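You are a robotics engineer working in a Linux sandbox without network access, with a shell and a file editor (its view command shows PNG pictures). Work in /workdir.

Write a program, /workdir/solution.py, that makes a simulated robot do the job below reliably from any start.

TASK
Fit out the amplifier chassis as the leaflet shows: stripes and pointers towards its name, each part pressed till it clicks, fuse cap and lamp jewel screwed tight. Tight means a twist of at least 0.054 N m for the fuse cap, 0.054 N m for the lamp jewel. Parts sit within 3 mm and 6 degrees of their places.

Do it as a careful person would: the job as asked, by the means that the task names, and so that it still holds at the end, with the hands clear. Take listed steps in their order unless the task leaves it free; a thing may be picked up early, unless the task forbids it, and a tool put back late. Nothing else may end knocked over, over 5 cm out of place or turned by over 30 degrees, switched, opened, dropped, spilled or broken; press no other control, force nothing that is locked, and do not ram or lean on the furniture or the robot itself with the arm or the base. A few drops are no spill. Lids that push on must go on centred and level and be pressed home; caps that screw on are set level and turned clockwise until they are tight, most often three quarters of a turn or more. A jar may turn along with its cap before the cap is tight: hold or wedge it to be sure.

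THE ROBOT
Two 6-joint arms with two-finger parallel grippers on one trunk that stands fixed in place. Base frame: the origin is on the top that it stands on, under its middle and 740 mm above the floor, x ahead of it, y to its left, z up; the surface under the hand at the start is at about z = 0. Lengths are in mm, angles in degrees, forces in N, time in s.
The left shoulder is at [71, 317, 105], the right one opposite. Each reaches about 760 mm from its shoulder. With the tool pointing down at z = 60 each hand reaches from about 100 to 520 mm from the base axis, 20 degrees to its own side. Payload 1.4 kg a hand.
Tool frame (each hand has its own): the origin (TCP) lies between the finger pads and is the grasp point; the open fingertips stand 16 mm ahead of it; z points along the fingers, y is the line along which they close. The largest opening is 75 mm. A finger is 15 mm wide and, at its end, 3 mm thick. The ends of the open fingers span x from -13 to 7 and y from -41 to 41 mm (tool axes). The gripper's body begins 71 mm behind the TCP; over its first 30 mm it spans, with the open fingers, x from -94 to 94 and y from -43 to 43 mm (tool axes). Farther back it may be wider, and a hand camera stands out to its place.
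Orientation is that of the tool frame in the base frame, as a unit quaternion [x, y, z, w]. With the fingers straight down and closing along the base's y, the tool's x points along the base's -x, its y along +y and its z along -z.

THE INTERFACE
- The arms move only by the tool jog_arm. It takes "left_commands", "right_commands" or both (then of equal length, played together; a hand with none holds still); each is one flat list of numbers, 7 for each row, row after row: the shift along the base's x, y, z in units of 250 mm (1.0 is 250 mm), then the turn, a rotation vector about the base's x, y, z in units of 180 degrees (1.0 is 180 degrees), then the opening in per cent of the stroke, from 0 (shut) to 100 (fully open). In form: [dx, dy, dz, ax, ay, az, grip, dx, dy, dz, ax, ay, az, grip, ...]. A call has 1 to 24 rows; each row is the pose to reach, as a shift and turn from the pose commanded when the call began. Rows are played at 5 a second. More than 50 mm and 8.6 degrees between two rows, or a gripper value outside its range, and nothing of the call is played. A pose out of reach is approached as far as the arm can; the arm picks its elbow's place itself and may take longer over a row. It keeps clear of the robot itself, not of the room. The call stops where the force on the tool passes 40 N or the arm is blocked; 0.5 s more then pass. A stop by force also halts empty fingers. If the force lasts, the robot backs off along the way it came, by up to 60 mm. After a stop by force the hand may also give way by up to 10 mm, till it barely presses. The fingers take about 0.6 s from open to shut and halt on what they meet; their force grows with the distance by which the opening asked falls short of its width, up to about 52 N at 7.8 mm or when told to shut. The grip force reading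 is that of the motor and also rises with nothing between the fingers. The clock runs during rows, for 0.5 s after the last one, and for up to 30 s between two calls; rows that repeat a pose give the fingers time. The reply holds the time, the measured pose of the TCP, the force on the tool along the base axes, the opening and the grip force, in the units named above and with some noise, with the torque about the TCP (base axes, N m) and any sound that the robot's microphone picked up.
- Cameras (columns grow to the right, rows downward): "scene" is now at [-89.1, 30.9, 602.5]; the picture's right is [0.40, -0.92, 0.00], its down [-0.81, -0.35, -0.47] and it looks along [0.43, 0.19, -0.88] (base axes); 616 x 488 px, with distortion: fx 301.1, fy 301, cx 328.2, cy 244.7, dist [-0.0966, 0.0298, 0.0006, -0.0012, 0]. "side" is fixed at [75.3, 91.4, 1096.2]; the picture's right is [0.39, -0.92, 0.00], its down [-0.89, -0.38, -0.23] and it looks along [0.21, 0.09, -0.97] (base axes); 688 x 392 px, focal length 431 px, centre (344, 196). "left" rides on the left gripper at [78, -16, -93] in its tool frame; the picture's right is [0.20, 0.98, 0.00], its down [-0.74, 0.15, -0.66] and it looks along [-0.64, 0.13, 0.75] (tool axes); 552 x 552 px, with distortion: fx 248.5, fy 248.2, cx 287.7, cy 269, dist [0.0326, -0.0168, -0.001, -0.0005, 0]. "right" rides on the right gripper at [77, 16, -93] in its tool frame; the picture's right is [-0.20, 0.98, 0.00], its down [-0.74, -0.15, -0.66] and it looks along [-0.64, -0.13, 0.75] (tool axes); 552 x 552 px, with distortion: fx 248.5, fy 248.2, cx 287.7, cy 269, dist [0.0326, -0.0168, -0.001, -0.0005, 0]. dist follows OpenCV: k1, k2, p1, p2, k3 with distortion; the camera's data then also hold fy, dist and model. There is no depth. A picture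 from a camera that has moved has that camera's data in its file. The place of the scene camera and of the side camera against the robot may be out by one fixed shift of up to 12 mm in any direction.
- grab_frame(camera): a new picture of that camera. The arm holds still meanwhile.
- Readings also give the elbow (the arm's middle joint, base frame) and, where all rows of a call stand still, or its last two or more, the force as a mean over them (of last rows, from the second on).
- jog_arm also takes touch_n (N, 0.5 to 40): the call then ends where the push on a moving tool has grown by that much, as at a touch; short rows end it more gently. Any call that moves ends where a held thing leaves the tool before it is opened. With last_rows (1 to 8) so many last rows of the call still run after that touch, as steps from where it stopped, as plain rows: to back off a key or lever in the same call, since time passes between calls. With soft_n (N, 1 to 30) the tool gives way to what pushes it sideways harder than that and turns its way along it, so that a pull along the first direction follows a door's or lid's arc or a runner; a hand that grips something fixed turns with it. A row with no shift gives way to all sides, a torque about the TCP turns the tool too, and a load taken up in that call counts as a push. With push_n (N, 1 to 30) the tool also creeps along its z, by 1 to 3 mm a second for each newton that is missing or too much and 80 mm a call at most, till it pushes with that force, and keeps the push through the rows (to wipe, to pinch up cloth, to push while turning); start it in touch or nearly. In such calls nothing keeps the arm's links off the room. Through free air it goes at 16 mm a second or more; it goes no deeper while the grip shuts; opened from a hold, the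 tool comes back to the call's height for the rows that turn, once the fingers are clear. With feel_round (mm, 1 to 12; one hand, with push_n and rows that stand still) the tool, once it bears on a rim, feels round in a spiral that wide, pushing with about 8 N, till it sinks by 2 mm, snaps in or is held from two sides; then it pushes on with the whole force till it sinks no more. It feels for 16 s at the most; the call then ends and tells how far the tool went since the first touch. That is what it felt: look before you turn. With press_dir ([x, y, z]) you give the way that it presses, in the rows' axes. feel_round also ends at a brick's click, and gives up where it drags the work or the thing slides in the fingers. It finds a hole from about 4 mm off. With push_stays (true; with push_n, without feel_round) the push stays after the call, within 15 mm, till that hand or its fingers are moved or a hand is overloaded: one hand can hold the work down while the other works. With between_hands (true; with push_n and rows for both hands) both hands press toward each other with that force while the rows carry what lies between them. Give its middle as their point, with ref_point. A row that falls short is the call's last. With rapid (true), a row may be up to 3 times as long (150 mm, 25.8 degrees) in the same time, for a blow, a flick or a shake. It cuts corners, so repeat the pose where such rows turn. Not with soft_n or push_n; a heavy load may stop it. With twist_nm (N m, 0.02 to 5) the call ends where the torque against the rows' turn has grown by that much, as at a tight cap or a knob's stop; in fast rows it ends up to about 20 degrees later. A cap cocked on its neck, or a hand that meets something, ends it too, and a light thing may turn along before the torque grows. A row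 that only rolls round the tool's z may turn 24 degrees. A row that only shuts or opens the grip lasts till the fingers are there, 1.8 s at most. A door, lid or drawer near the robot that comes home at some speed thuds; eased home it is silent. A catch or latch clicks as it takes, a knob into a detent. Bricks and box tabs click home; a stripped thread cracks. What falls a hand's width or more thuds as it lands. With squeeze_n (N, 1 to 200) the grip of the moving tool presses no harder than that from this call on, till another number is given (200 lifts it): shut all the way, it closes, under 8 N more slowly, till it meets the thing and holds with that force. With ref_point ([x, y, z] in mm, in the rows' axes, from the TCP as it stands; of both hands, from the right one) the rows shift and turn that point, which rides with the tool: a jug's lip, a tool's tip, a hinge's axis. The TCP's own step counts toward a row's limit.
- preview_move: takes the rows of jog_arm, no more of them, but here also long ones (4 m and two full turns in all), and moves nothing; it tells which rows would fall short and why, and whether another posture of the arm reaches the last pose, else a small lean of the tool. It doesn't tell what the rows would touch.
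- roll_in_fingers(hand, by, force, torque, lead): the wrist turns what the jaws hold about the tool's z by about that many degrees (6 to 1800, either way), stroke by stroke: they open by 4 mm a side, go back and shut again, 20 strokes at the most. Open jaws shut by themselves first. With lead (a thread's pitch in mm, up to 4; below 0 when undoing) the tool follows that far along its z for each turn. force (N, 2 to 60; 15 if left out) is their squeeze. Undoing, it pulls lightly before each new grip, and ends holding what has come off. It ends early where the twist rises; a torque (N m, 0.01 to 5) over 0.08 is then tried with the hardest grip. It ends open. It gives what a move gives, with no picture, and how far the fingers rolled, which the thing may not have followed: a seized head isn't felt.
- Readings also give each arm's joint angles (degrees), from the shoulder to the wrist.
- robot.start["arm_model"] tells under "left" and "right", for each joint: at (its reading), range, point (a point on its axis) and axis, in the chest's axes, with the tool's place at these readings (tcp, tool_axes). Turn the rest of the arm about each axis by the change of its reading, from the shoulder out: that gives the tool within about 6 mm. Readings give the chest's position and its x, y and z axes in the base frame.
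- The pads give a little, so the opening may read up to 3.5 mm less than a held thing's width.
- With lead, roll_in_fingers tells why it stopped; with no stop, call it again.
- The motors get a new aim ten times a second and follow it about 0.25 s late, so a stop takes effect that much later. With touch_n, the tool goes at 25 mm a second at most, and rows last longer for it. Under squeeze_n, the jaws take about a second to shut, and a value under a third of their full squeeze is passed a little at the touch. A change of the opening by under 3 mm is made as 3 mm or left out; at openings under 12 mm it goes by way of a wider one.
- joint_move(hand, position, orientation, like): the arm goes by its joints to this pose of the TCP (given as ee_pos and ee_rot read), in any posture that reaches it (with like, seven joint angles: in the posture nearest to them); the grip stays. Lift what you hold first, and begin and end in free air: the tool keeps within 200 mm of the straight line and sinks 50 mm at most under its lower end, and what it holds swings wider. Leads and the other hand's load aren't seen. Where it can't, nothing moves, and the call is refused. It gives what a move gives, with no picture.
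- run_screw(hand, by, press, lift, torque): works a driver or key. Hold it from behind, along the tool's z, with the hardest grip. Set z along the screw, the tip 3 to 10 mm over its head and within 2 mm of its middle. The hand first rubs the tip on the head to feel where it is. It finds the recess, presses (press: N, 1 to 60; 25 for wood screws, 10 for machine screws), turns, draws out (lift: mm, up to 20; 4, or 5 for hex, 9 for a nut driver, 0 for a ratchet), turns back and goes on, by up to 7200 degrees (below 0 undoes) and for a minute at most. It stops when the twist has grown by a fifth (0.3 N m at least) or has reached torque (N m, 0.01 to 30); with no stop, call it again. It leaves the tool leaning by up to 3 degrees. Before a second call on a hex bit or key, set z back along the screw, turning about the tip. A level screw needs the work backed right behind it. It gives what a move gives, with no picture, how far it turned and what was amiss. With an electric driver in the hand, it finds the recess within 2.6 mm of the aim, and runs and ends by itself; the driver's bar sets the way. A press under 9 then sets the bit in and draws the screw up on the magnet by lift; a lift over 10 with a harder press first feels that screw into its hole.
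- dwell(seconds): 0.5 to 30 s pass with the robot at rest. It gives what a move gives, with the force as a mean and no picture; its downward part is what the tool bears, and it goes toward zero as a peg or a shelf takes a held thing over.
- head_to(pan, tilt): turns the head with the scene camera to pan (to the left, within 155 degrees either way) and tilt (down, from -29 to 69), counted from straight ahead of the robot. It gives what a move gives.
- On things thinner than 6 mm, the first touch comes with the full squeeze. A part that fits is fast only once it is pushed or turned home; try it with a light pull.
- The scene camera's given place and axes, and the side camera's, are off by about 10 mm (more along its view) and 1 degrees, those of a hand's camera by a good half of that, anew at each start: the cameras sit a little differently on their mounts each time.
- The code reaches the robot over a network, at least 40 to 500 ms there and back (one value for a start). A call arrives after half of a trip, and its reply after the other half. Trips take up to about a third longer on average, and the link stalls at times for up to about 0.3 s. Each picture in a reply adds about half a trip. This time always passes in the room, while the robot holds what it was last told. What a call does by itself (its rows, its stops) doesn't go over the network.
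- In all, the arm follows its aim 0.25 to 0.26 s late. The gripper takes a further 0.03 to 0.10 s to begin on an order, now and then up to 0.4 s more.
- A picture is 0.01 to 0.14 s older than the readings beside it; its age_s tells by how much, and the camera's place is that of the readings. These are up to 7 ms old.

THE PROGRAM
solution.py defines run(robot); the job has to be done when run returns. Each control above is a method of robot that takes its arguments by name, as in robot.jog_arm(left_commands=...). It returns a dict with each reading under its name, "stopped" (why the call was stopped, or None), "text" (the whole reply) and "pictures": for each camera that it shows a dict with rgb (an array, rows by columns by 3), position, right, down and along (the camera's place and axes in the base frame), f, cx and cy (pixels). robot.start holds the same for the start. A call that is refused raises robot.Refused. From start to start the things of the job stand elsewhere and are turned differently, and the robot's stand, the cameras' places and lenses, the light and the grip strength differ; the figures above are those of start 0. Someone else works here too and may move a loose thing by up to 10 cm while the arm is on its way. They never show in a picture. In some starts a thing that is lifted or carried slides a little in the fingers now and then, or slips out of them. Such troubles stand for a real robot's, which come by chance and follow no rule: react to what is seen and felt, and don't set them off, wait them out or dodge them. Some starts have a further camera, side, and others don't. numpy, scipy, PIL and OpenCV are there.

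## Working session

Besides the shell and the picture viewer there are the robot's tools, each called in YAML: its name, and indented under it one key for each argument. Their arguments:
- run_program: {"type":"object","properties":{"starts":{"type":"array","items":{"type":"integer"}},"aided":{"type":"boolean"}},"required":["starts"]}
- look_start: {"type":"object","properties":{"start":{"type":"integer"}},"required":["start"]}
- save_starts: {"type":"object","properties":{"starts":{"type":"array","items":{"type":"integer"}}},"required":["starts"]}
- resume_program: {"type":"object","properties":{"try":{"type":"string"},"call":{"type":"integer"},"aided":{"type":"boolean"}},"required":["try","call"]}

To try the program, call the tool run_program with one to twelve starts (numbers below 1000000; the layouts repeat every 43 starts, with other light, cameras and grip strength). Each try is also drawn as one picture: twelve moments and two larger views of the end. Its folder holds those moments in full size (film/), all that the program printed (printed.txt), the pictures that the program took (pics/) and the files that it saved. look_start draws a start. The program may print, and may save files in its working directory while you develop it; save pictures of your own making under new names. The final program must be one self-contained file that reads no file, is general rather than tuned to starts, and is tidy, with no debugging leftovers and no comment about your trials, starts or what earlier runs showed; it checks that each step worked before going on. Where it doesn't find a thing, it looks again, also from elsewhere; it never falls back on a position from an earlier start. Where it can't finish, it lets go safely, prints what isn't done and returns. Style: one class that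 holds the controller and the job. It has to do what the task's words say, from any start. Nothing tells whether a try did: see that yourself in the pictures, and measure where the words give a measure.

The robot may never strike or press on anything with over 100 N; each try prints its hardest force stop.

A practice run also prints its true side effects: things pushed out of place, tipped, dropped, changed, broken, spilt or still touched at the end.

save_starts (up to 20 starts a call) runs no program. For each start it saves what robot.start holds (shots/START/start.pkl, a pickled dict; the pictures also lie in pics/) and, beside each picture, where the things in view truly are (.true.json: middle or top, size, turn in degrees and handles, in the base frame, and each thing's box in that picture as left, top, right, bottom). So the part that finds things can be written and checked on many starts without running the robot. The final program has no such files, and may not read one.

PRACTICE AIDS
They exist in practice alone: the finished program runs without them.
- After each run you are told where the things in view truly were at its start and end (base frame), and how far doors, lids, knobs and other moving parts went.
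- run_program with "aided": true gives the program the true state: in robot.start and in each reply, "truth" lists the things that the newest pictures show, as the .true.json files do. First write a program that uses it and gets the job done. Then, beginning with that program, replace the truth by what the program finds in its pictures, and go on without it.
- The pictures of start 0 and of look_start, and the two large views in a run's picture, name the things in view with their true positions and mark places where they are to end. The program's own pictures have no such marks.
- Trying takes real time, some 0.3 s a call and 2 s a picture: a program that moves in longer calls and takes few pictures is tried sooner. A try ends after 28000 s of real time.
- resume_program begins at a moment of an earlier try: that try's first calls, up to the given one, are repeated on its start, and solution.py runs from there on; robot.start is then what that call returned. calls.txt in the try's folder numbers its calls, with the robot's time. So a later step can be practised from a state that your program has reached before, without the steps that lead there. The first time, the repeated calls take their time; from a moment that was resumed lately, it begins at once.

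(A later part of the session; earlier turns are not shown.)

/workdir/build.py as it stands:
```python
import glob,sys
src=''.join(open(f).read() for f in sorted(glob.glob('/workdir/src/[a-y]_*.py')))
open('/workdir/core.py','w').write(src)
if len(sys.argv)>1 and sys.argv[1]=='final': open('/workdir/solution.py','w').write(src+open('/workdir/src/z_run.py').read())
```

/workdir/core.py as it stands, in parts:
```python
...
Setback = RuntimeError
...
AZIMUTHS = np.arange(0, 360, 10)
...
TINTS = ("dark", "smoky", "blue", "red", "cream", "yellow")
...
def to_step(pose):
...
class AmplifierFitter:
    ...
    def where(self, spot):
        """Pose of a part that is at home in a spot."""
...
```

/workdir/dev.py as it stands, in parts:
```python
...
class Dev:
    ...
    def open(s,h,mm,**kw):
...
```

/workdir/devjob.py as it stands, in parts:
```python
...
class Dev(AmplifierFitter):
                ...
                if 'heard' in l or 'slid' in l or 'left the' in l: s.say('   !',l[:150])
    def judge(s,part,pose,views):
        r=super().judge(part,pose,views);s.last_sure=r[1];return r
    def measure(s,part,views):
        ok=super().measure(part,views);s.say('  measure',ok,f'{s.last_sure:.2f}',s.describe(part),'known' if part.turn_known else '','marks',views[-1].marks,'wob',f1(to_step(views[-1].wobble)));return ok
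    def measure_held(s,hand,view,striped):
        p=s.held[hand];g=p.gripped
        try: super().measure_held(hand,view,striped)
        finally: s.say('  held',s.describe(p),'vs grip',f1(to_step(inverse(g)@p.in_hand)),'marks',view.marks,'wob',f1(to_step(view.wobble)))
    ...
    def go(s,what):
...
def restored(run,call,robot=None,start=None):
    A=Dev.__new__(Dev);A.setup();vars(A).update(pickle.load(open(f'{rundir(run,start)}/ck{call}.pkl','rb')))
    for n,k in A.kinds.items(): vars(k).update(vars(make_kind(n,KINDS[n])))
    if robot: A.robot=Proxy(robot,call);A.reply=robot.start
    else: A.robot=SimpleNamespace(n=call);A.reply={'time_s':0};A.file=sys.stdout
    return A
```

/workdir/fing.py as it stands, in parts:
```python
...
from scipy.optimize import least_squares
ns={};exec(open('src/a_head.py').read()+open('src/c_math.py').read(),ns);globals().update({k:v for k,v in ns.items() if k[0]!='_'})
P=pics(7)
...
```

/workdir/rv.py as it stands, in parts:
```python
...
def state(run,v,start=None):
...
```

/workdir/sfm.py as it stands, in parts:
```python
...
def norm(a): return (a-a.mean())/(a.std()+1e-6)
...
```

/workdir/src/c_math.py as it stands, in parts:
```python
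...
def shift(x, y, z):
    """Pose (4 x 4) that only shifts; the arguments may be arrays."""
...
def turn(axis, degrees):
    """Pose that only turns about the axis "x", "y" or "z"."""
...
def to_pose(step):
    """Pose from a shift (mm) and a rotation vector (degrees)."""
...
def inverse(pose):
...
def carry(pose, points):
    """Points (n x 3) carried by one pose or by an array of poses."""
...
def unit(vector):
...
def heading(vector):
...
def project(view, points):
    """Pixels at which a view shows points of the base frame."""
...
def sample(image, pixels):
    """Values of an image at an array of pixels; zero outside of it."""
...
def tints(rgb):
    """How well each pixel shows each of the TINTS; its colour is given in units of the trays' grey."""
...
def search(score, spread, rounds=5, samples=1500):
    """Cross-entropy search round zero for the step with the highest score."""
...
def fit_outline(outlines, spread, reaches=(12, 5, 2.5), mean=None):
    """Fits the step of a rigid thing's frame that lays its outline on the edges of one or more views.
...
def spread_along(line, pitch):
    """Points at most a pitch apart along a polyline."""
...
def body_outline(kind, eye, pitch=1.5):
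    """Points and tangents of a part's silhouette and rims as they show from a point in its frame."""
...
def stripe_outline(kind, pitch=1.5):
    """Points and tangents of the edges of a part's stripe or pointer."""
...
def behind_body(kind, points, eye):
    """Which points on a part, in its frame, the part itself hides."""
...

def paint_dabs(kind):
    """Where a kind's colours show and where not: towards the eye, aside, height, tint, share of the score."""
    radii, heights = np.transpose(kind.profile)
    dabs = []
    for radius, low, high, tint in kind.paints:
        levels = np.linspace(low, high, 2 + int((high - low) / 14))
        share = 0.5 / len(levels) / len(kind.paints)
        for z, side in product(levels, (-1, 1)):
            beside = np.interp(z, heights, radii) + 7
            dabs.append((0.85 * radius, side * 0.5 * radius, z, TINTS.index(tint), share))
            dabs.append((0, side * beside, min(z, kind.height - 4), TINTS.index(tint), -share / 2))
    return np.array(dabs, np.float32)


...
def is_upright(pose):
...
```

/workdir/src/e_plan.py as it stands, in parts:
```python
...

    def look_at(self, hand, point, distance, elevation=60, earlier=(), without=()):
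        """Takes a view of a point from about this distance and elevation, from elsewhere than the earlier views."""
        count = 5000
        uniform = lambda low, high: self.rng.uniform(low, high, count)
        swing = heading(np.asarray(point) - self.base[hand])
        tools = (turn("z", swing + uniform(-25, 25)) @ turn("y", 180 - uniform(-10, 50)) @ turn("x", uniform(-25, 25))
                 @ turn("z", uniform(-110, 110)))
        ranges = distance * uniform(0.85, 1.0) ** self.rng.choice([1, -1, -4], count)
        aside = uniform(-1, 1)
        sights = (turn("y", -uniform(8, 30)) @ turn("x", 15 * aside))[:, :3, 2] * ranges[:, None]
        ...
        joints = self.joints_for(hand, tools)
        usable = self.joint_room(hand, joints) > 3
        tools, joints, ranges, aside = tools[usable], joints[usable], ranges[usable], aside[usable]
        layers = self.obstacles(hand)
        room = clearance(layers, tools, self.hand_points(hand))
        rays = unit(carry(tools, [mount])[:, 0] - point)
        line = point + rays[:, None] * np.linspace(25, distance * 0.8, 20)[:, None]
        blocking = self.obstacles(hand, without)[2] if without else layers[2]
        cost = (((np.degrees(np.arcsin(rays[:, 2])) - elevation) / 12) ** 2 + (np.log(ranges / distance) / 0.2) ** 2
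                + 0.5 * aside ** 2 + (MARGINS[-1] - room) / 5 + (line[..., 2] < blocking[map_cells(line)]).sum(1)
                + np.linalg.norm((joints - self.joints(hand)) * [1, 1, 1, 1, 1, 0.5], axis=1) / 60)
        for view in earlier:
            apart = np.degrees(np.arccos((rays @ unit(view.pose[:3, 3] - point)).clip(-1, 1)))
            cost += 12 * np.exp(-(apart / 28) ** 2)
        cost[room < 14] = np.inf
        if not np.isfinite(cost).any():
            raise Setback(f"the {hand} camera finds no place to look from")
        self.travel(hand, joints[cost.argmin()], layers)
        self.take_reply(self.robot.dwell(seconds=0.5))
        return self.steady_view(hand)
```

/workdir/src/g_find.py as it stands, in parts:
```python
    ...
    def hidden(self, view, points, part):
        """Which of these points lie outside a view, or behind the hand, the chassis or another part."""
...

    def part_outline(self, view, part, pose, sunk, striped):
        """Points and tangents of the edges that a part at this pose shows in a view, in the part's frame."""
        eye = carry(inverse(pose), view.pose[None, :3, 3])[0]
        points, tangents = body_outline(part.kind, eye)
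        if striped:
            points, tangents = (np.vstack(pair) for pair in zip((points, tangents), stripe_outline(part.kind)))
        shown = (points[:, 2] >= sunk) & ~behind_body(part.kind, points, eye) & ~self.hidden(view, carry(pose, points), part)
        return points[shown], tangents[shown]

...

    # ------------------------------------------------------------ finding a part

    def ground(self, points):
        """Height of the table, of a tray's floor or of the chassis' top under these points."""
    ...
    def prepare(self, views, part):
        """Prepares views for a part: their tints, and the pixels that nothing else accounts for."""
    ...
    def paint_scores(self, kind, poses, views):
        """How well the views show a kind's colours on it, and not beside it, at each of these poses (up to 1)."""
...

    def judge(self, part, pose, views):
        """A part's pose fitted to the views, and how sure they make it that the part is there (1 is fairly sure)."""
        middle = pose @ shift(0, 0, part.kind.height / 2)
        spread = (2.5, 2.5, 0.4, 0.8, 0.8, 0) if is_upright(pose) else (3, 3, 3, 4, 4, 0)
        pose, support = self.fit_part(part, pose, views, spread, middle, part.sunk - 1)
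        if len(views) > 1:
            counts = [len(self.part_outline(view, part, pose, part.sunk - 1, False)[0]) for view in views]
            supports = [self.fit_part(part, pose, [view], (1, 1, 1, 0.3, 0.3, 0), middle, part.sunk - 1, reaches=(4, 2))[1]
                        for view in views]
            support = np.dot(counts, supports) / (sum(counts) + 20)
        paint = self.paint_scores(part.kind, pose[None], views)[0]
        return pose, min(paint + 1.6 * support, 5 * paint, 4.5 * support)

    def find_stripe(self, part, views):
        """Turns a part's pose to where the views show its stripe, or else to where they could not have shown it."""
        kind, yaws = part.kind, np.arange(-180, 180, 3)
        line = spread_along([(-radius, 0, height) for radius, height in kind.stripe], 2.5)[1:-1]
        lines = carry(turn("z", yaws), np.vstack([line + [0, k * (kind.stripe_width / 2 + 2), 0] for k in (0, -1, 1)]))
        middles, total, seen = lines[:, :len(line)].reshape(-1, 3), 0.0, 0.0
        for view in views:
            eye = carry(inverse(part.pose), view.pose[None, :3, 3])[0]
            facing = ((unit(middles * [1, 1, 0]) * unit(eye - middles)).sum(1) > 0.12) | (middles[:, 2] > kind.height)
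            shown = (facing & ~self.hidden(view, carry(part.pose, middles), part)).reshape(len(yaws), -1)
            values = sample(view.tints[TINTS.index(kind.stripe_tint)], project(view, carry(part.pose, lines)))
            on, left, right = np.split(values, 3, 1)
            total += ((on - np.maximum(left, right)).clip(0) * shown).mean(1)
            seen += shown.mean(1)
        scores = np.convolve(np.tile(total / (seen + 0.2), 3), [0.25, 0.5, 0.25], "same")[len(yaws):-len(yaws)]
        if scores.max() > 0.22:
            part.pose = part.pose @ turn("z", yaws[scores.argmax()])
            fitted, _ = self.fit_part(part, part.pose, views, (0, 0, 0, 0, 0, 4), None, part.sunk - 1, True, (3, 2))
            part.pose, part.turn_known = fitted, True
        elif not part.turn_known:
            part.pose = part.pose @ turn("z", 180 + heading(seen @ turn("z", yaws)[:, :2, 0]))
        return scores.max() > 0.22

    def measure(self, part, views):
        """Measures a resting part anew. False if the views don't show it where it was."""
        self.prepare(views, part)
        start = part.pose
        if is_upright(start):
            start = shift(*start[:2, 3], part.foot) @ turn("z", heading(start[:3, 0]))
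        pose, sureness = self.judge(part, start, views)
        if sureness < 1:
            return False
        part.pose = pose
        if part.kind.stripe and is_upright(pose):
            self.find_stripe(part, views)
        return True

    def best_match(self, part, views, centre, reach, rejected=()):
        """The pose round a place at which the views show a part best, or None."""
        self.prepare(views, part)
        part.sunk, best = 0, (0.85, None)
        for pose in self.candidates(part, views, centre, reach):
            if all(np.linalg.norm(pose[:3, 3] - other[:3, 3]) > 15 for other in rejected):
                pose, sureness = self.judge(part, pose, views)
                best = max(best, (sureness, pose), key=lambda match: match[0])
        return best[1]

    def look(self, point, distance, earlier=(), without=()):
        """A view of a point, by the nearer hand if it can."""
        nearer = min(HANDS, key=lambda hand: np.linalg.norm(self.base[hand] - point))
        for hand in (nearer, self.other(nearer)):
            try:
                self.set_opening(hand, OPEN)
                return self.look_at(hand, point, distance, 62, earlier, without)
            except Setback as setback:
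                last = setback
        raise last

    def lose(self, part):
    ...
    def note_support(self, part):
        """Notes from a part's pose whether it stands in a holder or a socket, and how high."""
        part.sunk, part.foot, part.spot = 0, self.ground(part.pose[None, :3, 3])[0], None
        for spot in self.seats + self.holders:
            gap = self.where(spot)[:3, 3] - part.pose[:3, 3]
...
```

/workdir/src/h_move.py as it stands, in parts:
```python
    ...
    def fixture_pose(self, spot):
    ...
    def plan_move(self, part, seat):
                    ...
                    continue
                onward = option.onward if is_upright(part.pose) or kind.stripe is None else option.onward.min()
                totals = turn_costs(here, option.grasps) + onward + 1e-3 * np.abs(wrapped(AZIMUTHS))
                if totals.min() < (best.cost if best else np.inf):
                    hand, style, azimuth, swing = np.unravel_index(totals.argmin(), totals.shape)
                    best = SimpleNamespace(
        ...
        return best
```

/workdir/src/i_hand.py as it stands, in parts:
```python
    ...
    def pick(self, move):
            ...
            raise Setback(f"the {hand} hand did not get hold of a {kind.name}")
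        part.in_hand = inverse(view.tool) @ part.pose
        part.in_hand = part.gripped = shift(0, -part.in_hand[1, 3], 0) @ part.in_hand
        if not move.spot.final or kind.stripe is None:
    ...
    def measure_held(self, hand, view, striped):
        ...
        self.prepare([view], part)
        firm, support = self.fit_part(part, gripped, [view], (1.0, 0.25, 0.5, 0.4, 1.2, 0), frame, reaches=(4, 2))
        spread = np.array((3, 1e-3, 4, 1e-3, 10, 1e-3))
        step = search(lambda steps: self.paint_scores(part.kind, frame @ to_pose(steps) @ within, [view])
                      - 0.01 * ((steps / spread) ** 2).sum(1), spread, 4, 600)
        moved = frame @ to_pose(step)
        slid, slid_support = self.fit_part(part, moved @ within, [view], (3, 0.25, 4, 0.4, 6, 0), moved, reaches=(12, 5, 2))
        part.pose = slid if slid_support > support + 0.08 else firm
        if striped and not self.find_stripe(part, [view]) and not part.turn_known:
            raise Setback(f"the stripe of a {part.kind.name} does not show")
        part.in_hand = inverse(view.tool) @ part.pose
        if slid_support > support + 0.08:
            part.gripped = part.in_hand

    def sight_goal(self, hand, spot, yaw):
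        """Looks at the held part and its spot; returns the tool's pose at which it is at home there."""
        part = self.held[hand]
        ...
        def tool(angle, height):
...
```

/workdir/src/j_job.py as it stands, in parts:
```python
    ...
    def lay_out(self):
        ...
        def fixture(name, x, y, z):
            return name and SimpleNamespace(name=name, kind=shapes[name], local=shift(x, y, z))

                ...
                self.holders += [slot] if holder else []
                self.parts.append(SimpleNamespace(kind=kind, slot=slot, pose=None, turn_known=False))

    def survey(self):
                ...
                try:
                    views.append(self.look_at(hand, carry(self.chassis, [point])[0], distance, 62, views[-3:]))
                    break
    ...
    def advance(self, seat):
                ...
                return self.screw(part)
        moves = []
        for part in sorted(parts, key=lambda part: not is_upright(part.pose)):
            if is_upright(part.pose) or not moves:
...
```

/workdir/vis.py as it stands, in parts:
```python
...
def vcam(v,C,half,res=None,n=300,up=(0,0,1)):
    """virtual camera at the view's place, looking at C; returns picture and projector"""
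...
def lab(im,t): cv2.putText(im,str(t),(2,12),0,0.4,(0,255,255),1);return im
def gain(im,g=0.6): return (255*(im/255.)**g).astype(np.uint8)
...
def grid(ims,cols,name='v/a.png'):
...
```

View /workdir/v/a.png

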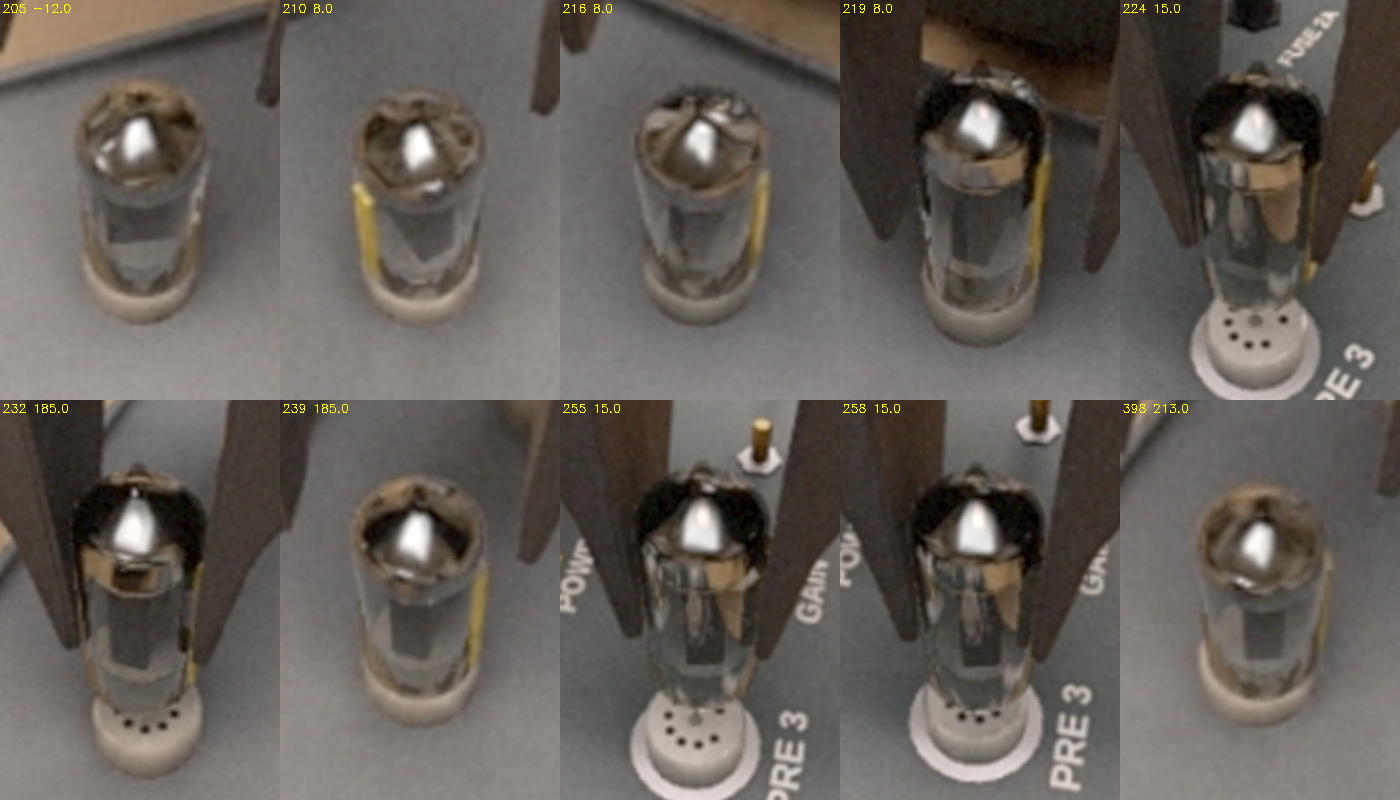

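```bash
cd /workdir && python3 - <<'E'
def sub(p,a,b,n=1):
    s=open(p).read();assert a in s,(p,a);open(p,'w').write(s.replace(a,b) if n==0 else s.replace(a,b,n))
sub('src/c_math.py','''def paint_dabs''','''def with_fixture(kind, fixture, top):
    """The shape of a part together with the socket or holder that it stands in, up to a height."""
    radii, heights = np.transpose(kind.profile)
    low, radius = top - fixture.kind.height, fixture.kind.radius
    profile = ((0, low), (radius, low), (radius, top), (np.interp(top, heights, radii), top),
               *(point for point in kind.profile if point[1] > top))
    return SimpleNamespace(profile=profile, rims=(low, top, *kind.rims))


def paint_dabs''')
p='src/g_find.py';s=open(p).read()
a=s.index('    def part_outline');b=s.index('    # ------------------------------------------------------------ finding a part')
s=s[:a]+'''    def part_outline(self, view, part, pose, shape, striped=False):
        """Points and tangents of the edges that a part at this pose shows in a view, in the part's frame."""
        eye = carry(inverse(pose), view.pose[None, :3, 3])[0]
        points, tangents = body_outline(shape, eye)
        if striped:
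            points, tangents = (np.vstack(pair) for pair in zip((points, tangents), stripe_outline(part.kind)))
        shown = ~behind_body(shape, points, eye) & ~self.hidden(view, carry(pose, points), part)
        if shape is part.kind:
            shown &= points[:, 2] >= part.sunk - 1
        return points[shown], tangents[shown]

    def shape_of(self, part):
        """The shape that a part shows where it stands: with the holder or socket, if it sticks in one."""
        if part.spot and part.kind.holder:
            fixture = part.spot.fixture
            return with_fixture(part.kind, fixture, self.fixture_pose(part.spot)[2, 3] + fixture.kind.height - part.foot)
        return part.kind

    def fit_part(self, part, pose, views, spread, frame=None, shape=None, striped=False, reaches=(10, 4, 2)):
        """Lays a part's outline on the edges of the views, moving it within a spread about a frame.

        Returns its pose and the share of its outline that lies on an edge."""
        frame = pose if frame is None else frame
        within = inverse(frame) @ pose

        def outlines(step):
            moved = frame @ to_pose(step)
            for view in views:
                points, tangents = self.part_outline(view, part, moved @ within, shape or part.kind, striped)
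                yield view, moved, carry(within, points), tangents @ within[:3, :3].T, np.zeros(len(points))

        step, _, support = fit_outline(outlines, np.array(spread, float), reaches)
        return frame @ to_pose(step) @ within, support

'''+s[b:]
a=s.index('    def judge');b=s.index('    def measure(')
s=s[:a]+'''    def judge(self, part, pose, views):
        """A part's pose fitted to the views, and how sure they make it that the part is there (1 is fairly sure)."""
        middle = pose @ shift(0, 0, part.kind.height / 2)
        spread = (2.5, 2.5, 0.1, 0.1, 0.1, 0) if is_upright(pose) else (3, 3, 3, 4, 4, 0)
        pose, _ = self.fit_part(part, pose, views, spread, middle, self.shape_of(part))
        counts = [len(self.part_outline(view, part, pose, part.kind)[0]) for view in views]
        supports = [self.fit_part(part, pose, [view], (1, 1, 1, 0.3, 0.3, 0), middle, reaches=(4, 2))[1] for view in views]
        support = np.dot(counts, supports) / (sum(counts) + 10)
        paint = self.paint_scores(part.kind, pose[None], views)[0]
        return pose, min(paint + 1.6 * support, 5 * paint, 4.5 * support)

    def stripe_scores(self, part, view, yaws):
        """For each turn of a part: how well a view shows its stripe there, and how much of it the view could show."""
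        kind = part.kind
        line = spread_along([(-radius, 0, height) for radius, height in kind.stripe], 2.5)[1:-1]
        lines = carry(turn("z", yaws), np.vstack([line + [0, k * (kind.stripe_width / 2 + 2), 0] for k in (0, -1, 1)]))
        middles = lines[:, :len(line)].reshape(-1, 3)
        eye = carry(inverse(part.pose), view.pose[None, :3, 3])[0]
        facing = ((unit(middles * [1, 1, 0]) * unit(eye - middles)).sum(1) > 0.1) | (middles[:, 2] > kind.height)
        shown = (facing & ~self.hidden(view, carry(part.pose, middles), part)).reshape(len(yaws), -1)
        values = sample(view.tints[TINTS.index(kind.stripe_tint)], project(view, carry(part.pose, lines)))
        on, left, right = np.split(values, 3, 1)
        return ((on - np.maximum(left, right)).clip(0) * shown).mean(1), shown.mean(1)

    def find_stripe(self, part, views):
        """Turns a part's pose to where the views show its stripe, or else to where they could not have shown it.

        The turn counts as known once a view has faced the stripe from near by."""
        kind, yaws = part.kind, np.arange(-180, 180, 3)
        totals, shown = np.swapaxes([self.stripe_scores(part, view, yaws) for view in views], 0, 1)
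        scores = np.convolve(np.tile(totals.sum(0) / (shown.sum(0) + 0.2), 3), [0.25, 0.5, 0.25], "same")[len(yaws):-len(yaws)]
        best = scores.argmax()
        if scores[best] < 0.22:
            part.turn_known &= shown[:, yaws == 0].max() < 0.7 or not self.faces(part, part.pose, views)
            if not part.turn_known:
                part.pose = part.pose @ turn("z", 180 + heading(shown.sum(0) @ turn("z", yaws)[:, :2, 0]))
            return
        pose = part.pose @ turn("z", yaws[best])
        facing = self.faces(part, pose, [view for view, total in zip(views, totals) if total[best] > 0.15])
        if facing:
            fits = [self.fit_part(part, pose, [view], (0.3, 0.3, 0, 0, 0, 4), None, self.shape_of(part), True, (3, 2))[0] for view in facing]
            yaw = np.median([heading((inverse(pose) @ fit)[:3, 0]) for fit in fits]) + yaws[best]
            part.pose = part.pose @ turn("z", yaw / 3 if part.turn_known and abs(yaw) < 4 else yaw)
            part.turn_known = True
        elif not part.turn_known or abs(yaws[best]) > 30:
            part.pose, part.turn_known = pose, False

    def faces(self, part, pose, views):
        """Those of the views that would look from near by at the stripe of a part with this pose."""
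        eyes = [carry(inverse(pose), view.pose[None, :3, 3])[0] for view in views]
        on_top = part.kind.stripe[-1][0] == 0
        return [view for view, eye in zip(views, eyes) if np.linalg.norm(eye) < 280 and (on_top or abs(heading(-eye)) < 45)]

    def inspect(self, part):
        """Looks at a standing part from the side where its stripe is thought to be, till its turn is known."""
        views = []
        while len(views) < 3 and not part.turn_known:
            middle = carry(part.pose, [(0, 0, part.kind.stripe[0][1] + 10)])[0]
            views.append(self.look(middle, 165, views, [part], unit(-part.pose[:3, 0] + [0, 0, 1.2])))
            if not self.measure(part, views):
                self.lose(part)
                raise Setback(f"a {part.kind.name} is not where it was")

'''+s[b:]
open(p,'w').write(s)
sub(p,'if sureness < 1:','if sureness < 0.8:')
sub(p,'part.sunk, best = 0, (0.85, None)','part.sunk, part.spot, best = 0, None, (0.85, None)')
sub(p,'def look(self, point, distance, earlier=(), without=()):','def look(self, point, distance, earlier=(), without=(), side=None):')
sub(p,'self.look_at(hand, point, distance, 62, earlier, without)','self.look_at(hand, point, distance, earlier, without, side)')
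p='src/e_plan.py'
sub(p,'''    def look_at(self, hand, point, distance, elevation=60, earlier=(), without=()):
        """Takes a view of a point from about this distance and elevation, from elsewhere than the earlier views."""''','''    def look_at(self, hand, point, distance, earlier=(), without=(), side=None):
        """Takes a view of a point from about this distance: from a given side, or from elsewhere than the earlier views."""''')
sub(p,'''        cost = (((np.degrees(np.arcsin(rays[:, 2])) - elevation) / 12) ** 2 + (np.log(ranges / distance) / 0.2) ** 2
''','''        apart = lambda way: np.degrees(np.arccos((rays @ unit(way)).clip(-1, 1)))
        cost = (((apart([0, 0, 1]) - 28 if side is None else apart(side)) / 12) ** 2 + (np.log(ranges / distance) / 0.2) ** 2
''')
sub(p,'''            apart = np.degrees(np.arccos((rays @ unit(view.pose[:3, 3] - point)).clip(-1, 1)))
            cost += 12 * np.exp(-(apart / 28) ** 2)''','''            cost += (12 if side is None else 3) * np.exp(-(apart(view.pose[:3, 3] - point) / 28) ** 2)''')
p='src/j_job.py'
sub(p,'distance, 62, views[-3:]','distance, views[-3:]')
sub(p,'''        moves = []
''','''            if part.kind.stripe and is_upright(part.pose) and not part.inspected:
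                part.inspected = True
                self.inspect(part)
        moves = []
''')
sub(p,'pose=None, turn_known=False))','pose=None, turn_known=False, inspected=False))')
sub(p,'''return name and SimpleNamespace(name=name, kind=shapes[name], local=shift(x, y, z))''','''return name and SimpleNamespace(name=name, kind=shapes[name], local=shift(x, y, z), sunk=0)''')
sub('src/g_find.py','''        part.sunk, part.foot, part.spot = 0, self.ground(part.pose[None, :3, 3])[0], None
''','''        part.sunk, part.foot, part.spot, part.inspected = 0, self.ground(part.pose[None, :3, 3])[0], None, False
''')
p='src/h_move.py'
sub(p,'''                onward = option.onward if is_upright(part.pose) or kind.stripe is None else option.onward.min()
''','''                onward = option.onward
                if kind.stripe and not part.turn_known:
                    onward = onward.min() + is_upright(part.pose) * 10 * (1 - np.cos(np.radians(AZIMUTHS)))
''')
p='src/i_hand.py';s=open(p).read()
a=s.index('        firm, support = self.fit_part(part, gripped');b=s.index('    def sight_goal')
s=s[:a]+'''        spread = np.array((3, 1e-3, 4, 1e-3, 10, 1e-3))
        moved = frame @ to_pose(search(lambda steps: self.paint_scores(part.kind, frame @ to_pose(steps) @ within, [view])
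                                       - 0.01 * ((steps / spread) ** 2).sum(1), spread, 4, 600))
        fits = [self.fit_part(part, gripped, [view], (0.03, 0, 0.03, 0, 0.05, 0), frame, reaches=(2,)),
                self.fit_part(part, gripped, [view], (1, 0, 1, 0, 1.5, 0), frame, reaches=(5, 2)),
                self.fit_part(part, moved @ within, [view], (3, 0, 4, 0, 6, 0), moved, reaches=(12, 5, 2))]
        part.pose = fits[np.argmax(np.array([support for _, support in fits]) - (0, 0.06, 0.12))][0]
        if striped:
            self.find_stripe(part, [view])
        part.in_hand = part.gripped = inverse(view.tool) @ part.pose
        if striped and not part.turn_known:
            raise Setback(f"the stripe of a {part.kind.name} does not show")

'''+s[b:]
s=s.replace("part.in_hand = part.gripped =","part.in_hand =").replace("part.gripped","part.in_hand")
open(p,'w').write(s)
sub('devjob.py','g=p.gripped','g=p.in_hand')
E
python3 build.py && python3 - <<'E'
from rv import *
V=views(26,calls=(48,56,81,117,120,171,205,210,216,219,239,243,398,415,421,427))
for v in V:
    A=state(26,v)
    p=min(A.parts,key=lambda p:np.linalg.norm(p.pose[:3,3]-v.tool[:3,3])+1e3*(p.spot is None) if p.pose is not None else 1e9)
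    if p.pose is None: continue
    A.note_support(p);p.turn_known=False
    for h in A.holders: h.fixture.sunk=0
    A.robot.n=v.call;A.measure(p,[v])
E
```

```text
  48     0s   measure True 1.67 filter capacitor at [0.3 230.1 -43.1] yaw 8.8 tilt 0.1 | err [0.3 0.1 -0.1] true yaw 10 tilt 0 foot -43 known marks 2 wob [0.2 -0.6 -0.3 -0.1 -0.1 0.1]
  56     0s   measure True 1.52 filter capacitor at [0.2 230.4 -43.0] yaw 9.1 tilt 0.1 | err [0.1 0.5 -0.0] true yaw 10 tilt 0 foot -43 known marks 0 wob [-0.1 0.1 -0.0 -0.0 -0.0 -0.0]
  81     0s   measure True 1.59 filter capacitor at [0.7 390.2 -43.1] yaw 2.5 tilt 0.1 | err [0.7 0.2 -0.1] true yaw 3 tilt 0 foot -43 known marks 0 wob [0.3 -0.0 0.1 -0.0 0.1 -0.0]
 117     0s   measure True 1.54 power valve at [77.5 230.2 -43.1] yaw -4.8 tilt 0.1 | err [0.5 0.2 -0.1] true yaw -5 tilt 0 foot -43 known marks 0 wob [0.0 0.0 0.0 -0.0 0.0 0.0]
 120     0s   measure True 1.30 power valve at [77.5 230.0 -43.0] yaw -5.0 tilt 0.0 | err [0.5 0.0 0.0] true yaw -5 tilt 0 foot -43 known marks 0 wob [0.1 0.3 0.0 -0.1 -0.0 0.0]
 171     0s   measure True 1.46 rectifier valve at [77.7 390.3 -42.9] yaw 6.5 tilt 0.1 | err [0.8 0.3 0.1] true yaw 7 tilt 0 foot -43 known marks 0 wob [0.3 -0.1 0.1 0.0 0.1 -0.0]
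 205     0s   measure True 1.26 preamp valve at [-77.6 310.3 -41.0] yaw -18.2 tilt 0.0 | err [-0.6 0.3 -0.0] true yaw -12 tilt 0 foot -41  marks 0 wob [0.7 -0.0 0.2 -0.1 0.1 0.0]
 210     0s   measure True 1.22 preamp valve at [-77.9 228.2 -41.0] yaw 16.1 tilt 0.0 | err [-0.9 -1.8 -0.0] true yaw 8 tilt 0 foot -41  marks 0 wob [0.4 -0.6 0.1 -0.1 -0.0 0.0]
 216     0s   measure True 1.07 preamp valve at [-77.4 229.6 -41.0] yaw -5.5 tilt 0.0 | err [-0.4 -0.4 0.0] true yaw 8 tilt 0 foot -41  marks 2 wob [-0.0 0.4 0.0 0.2 -0.1 -0.1]
 219     0s   measure True 1.28 preamp valve at [-77.1 229.2 -41.0] yaw -3.4 tilt 0.0 | err [-0.1 -0.8 0.0] true yaw 8 tilt 0 foot -41  marks 0 wob [0.1 0.1 0.2 0.1 0.1 -0.0]
 239     0s   measure True 1.12 preamp valve at [-77.0 230.0 -41.0] yaw 170.0 tilt 0.0 | err [0.0 1.0 0.0] true yaw -175 tilt 0 foot -41  marks 0 wob [0.5 -0.2 0.1 0.0 0.0 -0.0]
 243     0s   measure True 1.02 preamp valve at [-77.9 229.6 -41.0] yaw -89.2 tilt 0.0 | err [-1.0 0.6 -0.0] true yaw -175 tilt 0 foot -41  marks 0 wob [0.4 -0.2 0.1 -0.1 -0.0 -0.0]
 398     0s   measure True 0.92 preamp valve at [-76.2 231.1 -41.0] yaw -60.6 tilt 0.0 | err [0.8 1.1 -0.0] true yaw -147 tilt 0 foot -41  marks 0 wob [0.3 0.0 -0.1 0.1 -0.0 0.0]
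 415     0s   measure True 1.35 preamp valve at [-76.7 230.6 -41.0] yaw -38.3 tilt 0.0 | err [0.4 0.6 -0.0] true yaw -147 tilt 0 foot -41  marks 0 wob [0.1 -0.1 0.1 0.0 0.0 -0.0]
 421     0s   measure True 1.17 preamp valve at [-77.3 230.4 -41.0] yaw 177.6 tilt 0.0 | err [-0.3 0.4 0.0] true yaw -147 tilt 0 foot -41  marks 5 wob [-0.0 -0.1 -0.1 0.0 -0.1 0.0]
 427     0s   measure True 0.99 preamp valve at [-76.9 230.6 -41.0] yaw -61.9 tilt 0.0 | err [0.1 0.6 0.0] true yaw -147 tilt 0 foot -41  marks 0 wob [-0.2 -0.0 0.0 -0.0 -0.0 -0.1]
```

```bash
cd /workdir && python3 - <<'E'
from rv import *
V=views(26,calls=(205,210,216,219,239,398))
ims=[[],[]]
for v in V:
    A=state(26,v)
    p=min(A.parts,key=lambda p:np.linalg.norm(p.pose[:3,3]-v.tool[:3,3])+1e3*(p.spot is None) if p.pose is not None else 1e9)
    A.note_support(p);p.turn_known=False
    A.robot.n=v.call;P0=A.where(p.spot);A.measure(p,[v])
    for k,P in enumerate((P0,p.pose)):
        im,pr=vcam(v,carry(P0,[(0,0,26)])[0],34,n=440);im=gain(im,0.7)
        pts,_=A.part_outline(v,p,P,A.shape_of(p))
        for u in pr(carry(P,pts)): cv2.circle(im,tuple(int(round(x*4)) for x in u),3,(0,255,0),-1,cv2.LINE_AA,2)
        ims[k].append(lab(np.ascontiguousarray(im[:,90:350]),v.call))
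grid(ims[0]+ims[1],6)
E
```

```text
 205     0s   measure True 1.26 preamp valve at [-77.6 310.3 -41.0] yaw -18.2 tilt 0.0 | err [-0.6 0.3 -0.0] true yaw -12 tilt 0 foot -41  marks 0 wob [0.7 -0.0 0.2 -0.1 0.1 0.0]
 210     0s   measure True 1.22 preamp valve at [-77.9 228.2 -41.0] yaw 16.1 tilt 0.0 | err [-0.9 -1.8 -0.0] true yaw 8 tilt 0 foot -41  marks 0 wob [0.4 -0.6 0.1 -0.1 -0.0 0.0]
 216     0s   measure True 1.07 preamp valve at [-77.4 229.6 -41.0] yaw -5.5 tilt 0.0 | err [-0.4 -0.4 0.0] true yaw 8 tilt 0 foot -41  marks 2 wob [-0.0 0.4 0.0 0.2 -0.1 -0.1]
 219     0s   measure True 1.28 preamp valve at [-77.1 229.2 -41.0] yaw -3.4 tilt 0.0 | err [-0.1 -0.8 0.0] true yaw 8 tilt 0 foot -41  marks 0 wob [0.1 0.1 0.2 0.1 0.1 -0.0]
 239     0s   measure True 1.12 preamp valve at [-77.0 230.0 -41.0] yaw 170.0 tilt 0.0 | err [0.0 1.0 0.0] true yaw -175 tilt 0 foot -41  marks 0 wob [0.5 -0.2 0.1 0.0 0.0 -0.0]
 398     0s   measure True 0.92 preamp valve at [-76.2 231.1 -41.0] yaw -60.6 tilt 0.0 | err [0.8 1.1 -0.0] true yaw -147 tilt 0 foot -41  marks 0 wob [0.3 0.0 -0.1 0.1 -0.0 0.0]
```

View /workdir/v/a.png

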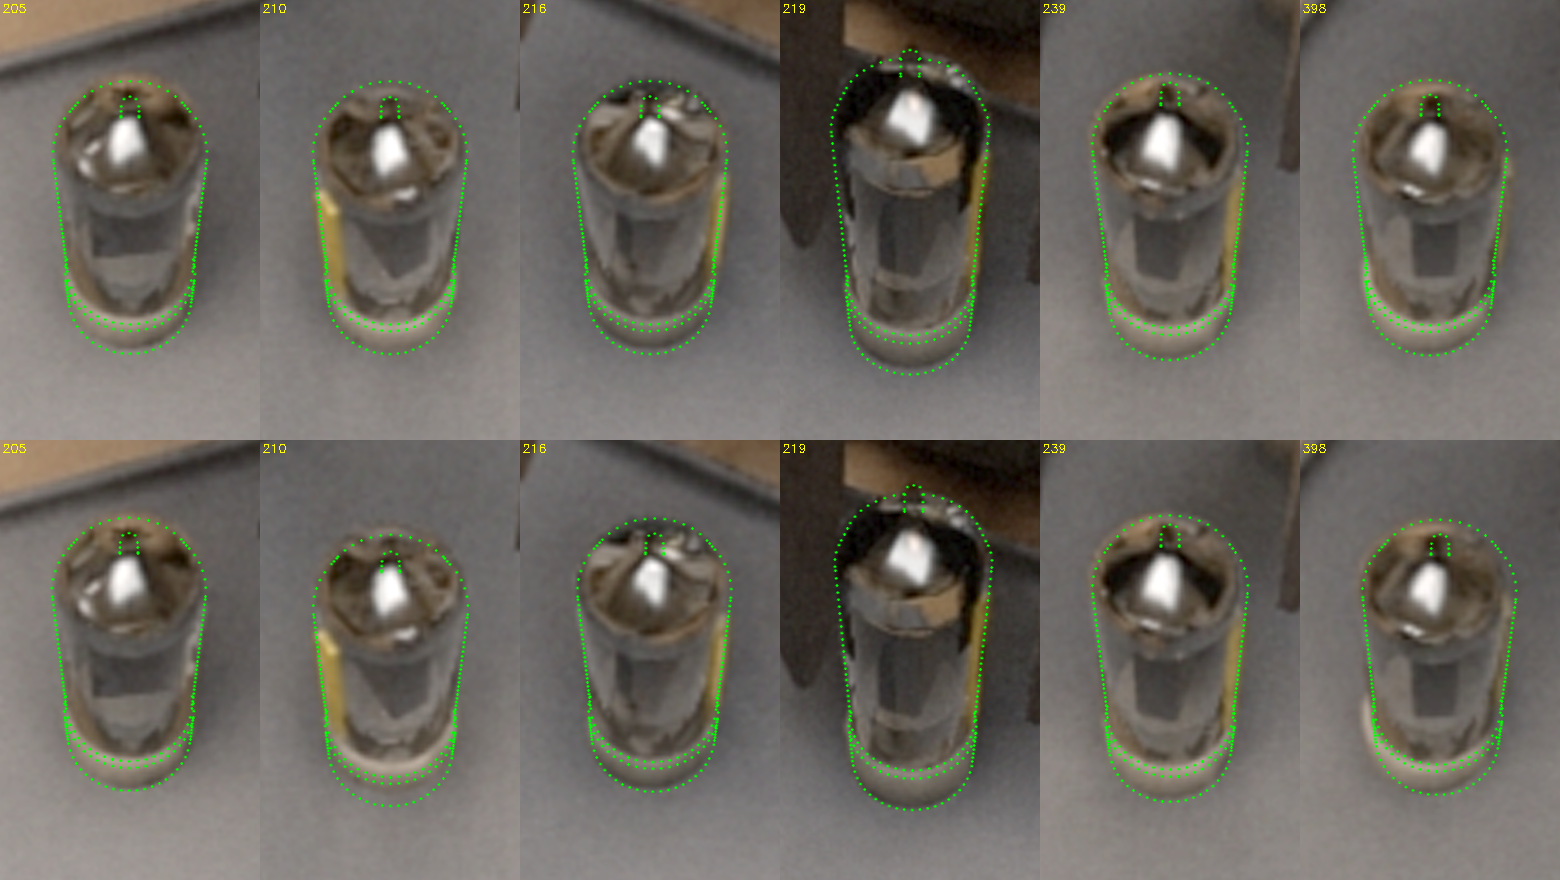

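```bash
cd /workdir && cat > ed.py <<'E'
def sub(p,a,b,n=1):
    p='/workdir/'+p;s=open(p).read();assert a in s,(p,a);open(p,'w').write(s.replace(a,b) if n==0 else s.replace(a,b,n))
def between(p,a,b,new):
    p='/workdir/'+p;s=open(p).read();i=s.index(a);j=s.index(b,i) if b else len(s);open(p,'w').write(s[:i]+new+s[j:])
E
python3 - <<'E'
from ed import *
between('src/g_find.py','    def measure(self','    def best_match','''    def measure(self, part, views):
        """Measures a resting part anew. False if the views don't show it where it was."""
        self.prepare(views, part)
        start = part.pose
        if is_upright(start):
            start = shift(*(self.where(part.spot) if part.spot else start)[:2, 3], part.foot) @ turn("z", heading(start[:3, 0]))
        pose, sureness = self.judge(part, start, views)
        if sureness < 0.8:
            return False
        part.pose = start @ to_pose(to_step(inverse(start) @ pose) * (0.5 if part.spot else 1))
        if part.kind.stripe and is_upright(pose):
            self.find_stripe(part, views)
        return True

''')
sub('devjob.py','''    if robot: A.robot''','''    for p in A.parts: p.inspected=getattr(p,'inspected',False)
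    for h in A.holders+A.seats:
        if h.fixture: h.fixture.sunk=0
    if robot: A.robot''')
E
python3 build.py; cat > res.sh <<'E'
#!/bin/bash
# res.sh run call [start] [python statements]
cat > /workdir/solution.py <<F
import sys; sys.path.insert(0,'/workdir')
from devjob import *
def run(robot):
    A=restored($((10#$1)),$2,robot,${3:-None});A.count=0
    ${4:-pass}
    A.go(A.fit_out)
F
E
cat > full.sh <<'E'
#!/bin/bash
cat > /workdir/solution.py <<F
import sys; sys.path.insert(0,'/workdir')
from devjob import *
def run(robot):
    A=Dev(robot)
    ${1:-pass}
    A.go(A.work)
F
E
chmod +x res.sh full.sh; ./res.sh 26 199 0 "A.most=4"; cat solution.py
```

```text
import sys; sys.path.insert(0,'/workdir')
from devjob import *
def run(robot):
    A=restored(26,199,robot,0);A.count=0
    A.most=4
    A.go(A.fit_out)
```

resume_program:
  try: "026_start0"
  call: 199
  aided: true

```text
start 0: the program ran to its end; ended at 1501 s after 480 calls; force stops 0; side effects: none; picture: runs/027_start0/film.png
truly, at the start (base frame, mm): filter capacitor middle [340.0, 590.0, 44.0], turned -87.0 degrees; filter capacitor middle [340.0, 430.0, 44.0], turned -80.0 degrees; rectifier valve middle [417.0, 590.0, 56.0], turned -83.0 degrees; power valve middle [417.0, 510.0, 51.0], turned -97.0 degrees; power valve middle [417.0, 430.0, 51.0], turned -95.0 degrees; preamp valve middle [263.0, 590.0, 38.0], turned -81.0 degrees; preamp valve middle [263.0, 510.0, 38.0], turned -102.0 degrees; preamp valve middle [263.0, 430.0, 38.0], turned -82.0 degrees; valve shield middle [417.0, -30.0, 37.0], turned -83.0 degrees; valve shield middle [417.0, -110.0, 37.0], turned -91.0 degrees; valve shield middle [417.0, -190.0, 37.0], turned -95.0 degrees;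 control knob middle [340.0, -30.0, 15.0], turned -95.0 degrees; control knob middle [340.0, -110.0, 15.0], turned -96.0 degrees; control knob middle [340.0, -190.0, 15.0], turned -91.0 degrees; fuse cap middle [263.0, -110.0, 18.0], turned -90.0 degrees; lamp jewel middle [263.0, -190.0, 15.0], turned -90.0 degrees
truly, at the end (base frame, mm): glass fuse middle [336.0, 117.0, 66.0], turned -69.0 degrees; filter capacitor middle [411.0, 231.0, 87.0], turned -90.0 degrees; filter capacitor middle [411.0, 169.0, 87.0], turned -90.0 degrees; rectifier valve middle [340.0, 308.0, 99.0], turned -91.0 degrees; power valve middle [340.0, 240.0, 94.0], turned -88.0 degrees; power valve middle [339.0, 172.0, 94.0], turned -90.0 degrees; preamp valve middle [270.0, 322.0, 81.0], turned -91.0 degrees; preamp valve middle [270.0, 270.0, 81.0], turned -91.0 degrees; valve shield middle [270.0, 322.0, 80.0], turned -102.0 degrees; valve shield middle [270.0, 270.0, 80.0], turned -119.0 degrees; valve shield middle [270.0, 218.0, 80.0], turned -55.0 degrees; control knob middle [340.0, -30.0, 15.0], turned -95.0 degrees; control knob middle [340.0, -110.0, 15.0], turned -96.0 degrees; control knob middle [340.0, -190.0, 15.0], turned -91.0 degrees; fuse cap middle [263.0, -110.0, 18.0], turned -90.0 degrees; lamp jewel middle [263.0, -190.0, 15.0], turned -90.0 degrees
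the left hand is caught on something
the left hand is caught on something
the right hand is caught on something
no free way for the right arm
/core.py", line 1536, in has_room
    return clearance(layers, np.eye(4), body) >= 2
           ~~~~~~~~~^^^^^^^^^^^^^^^^^^^^^^^^^
  File "/workdir/core.py", line 533, in clearance
    found = np.minimum((heights - layers[0][cells]).min(1), 0)
                       ~~~~~~~~~~~~~~~~~~~~~~~~~~~~~~~~^^^
    return umr_minimum(a, axis, None, out, keepdims, initial, where)
ValueError: zero-size array to reduction operation minimum which has no identity

done 12
```

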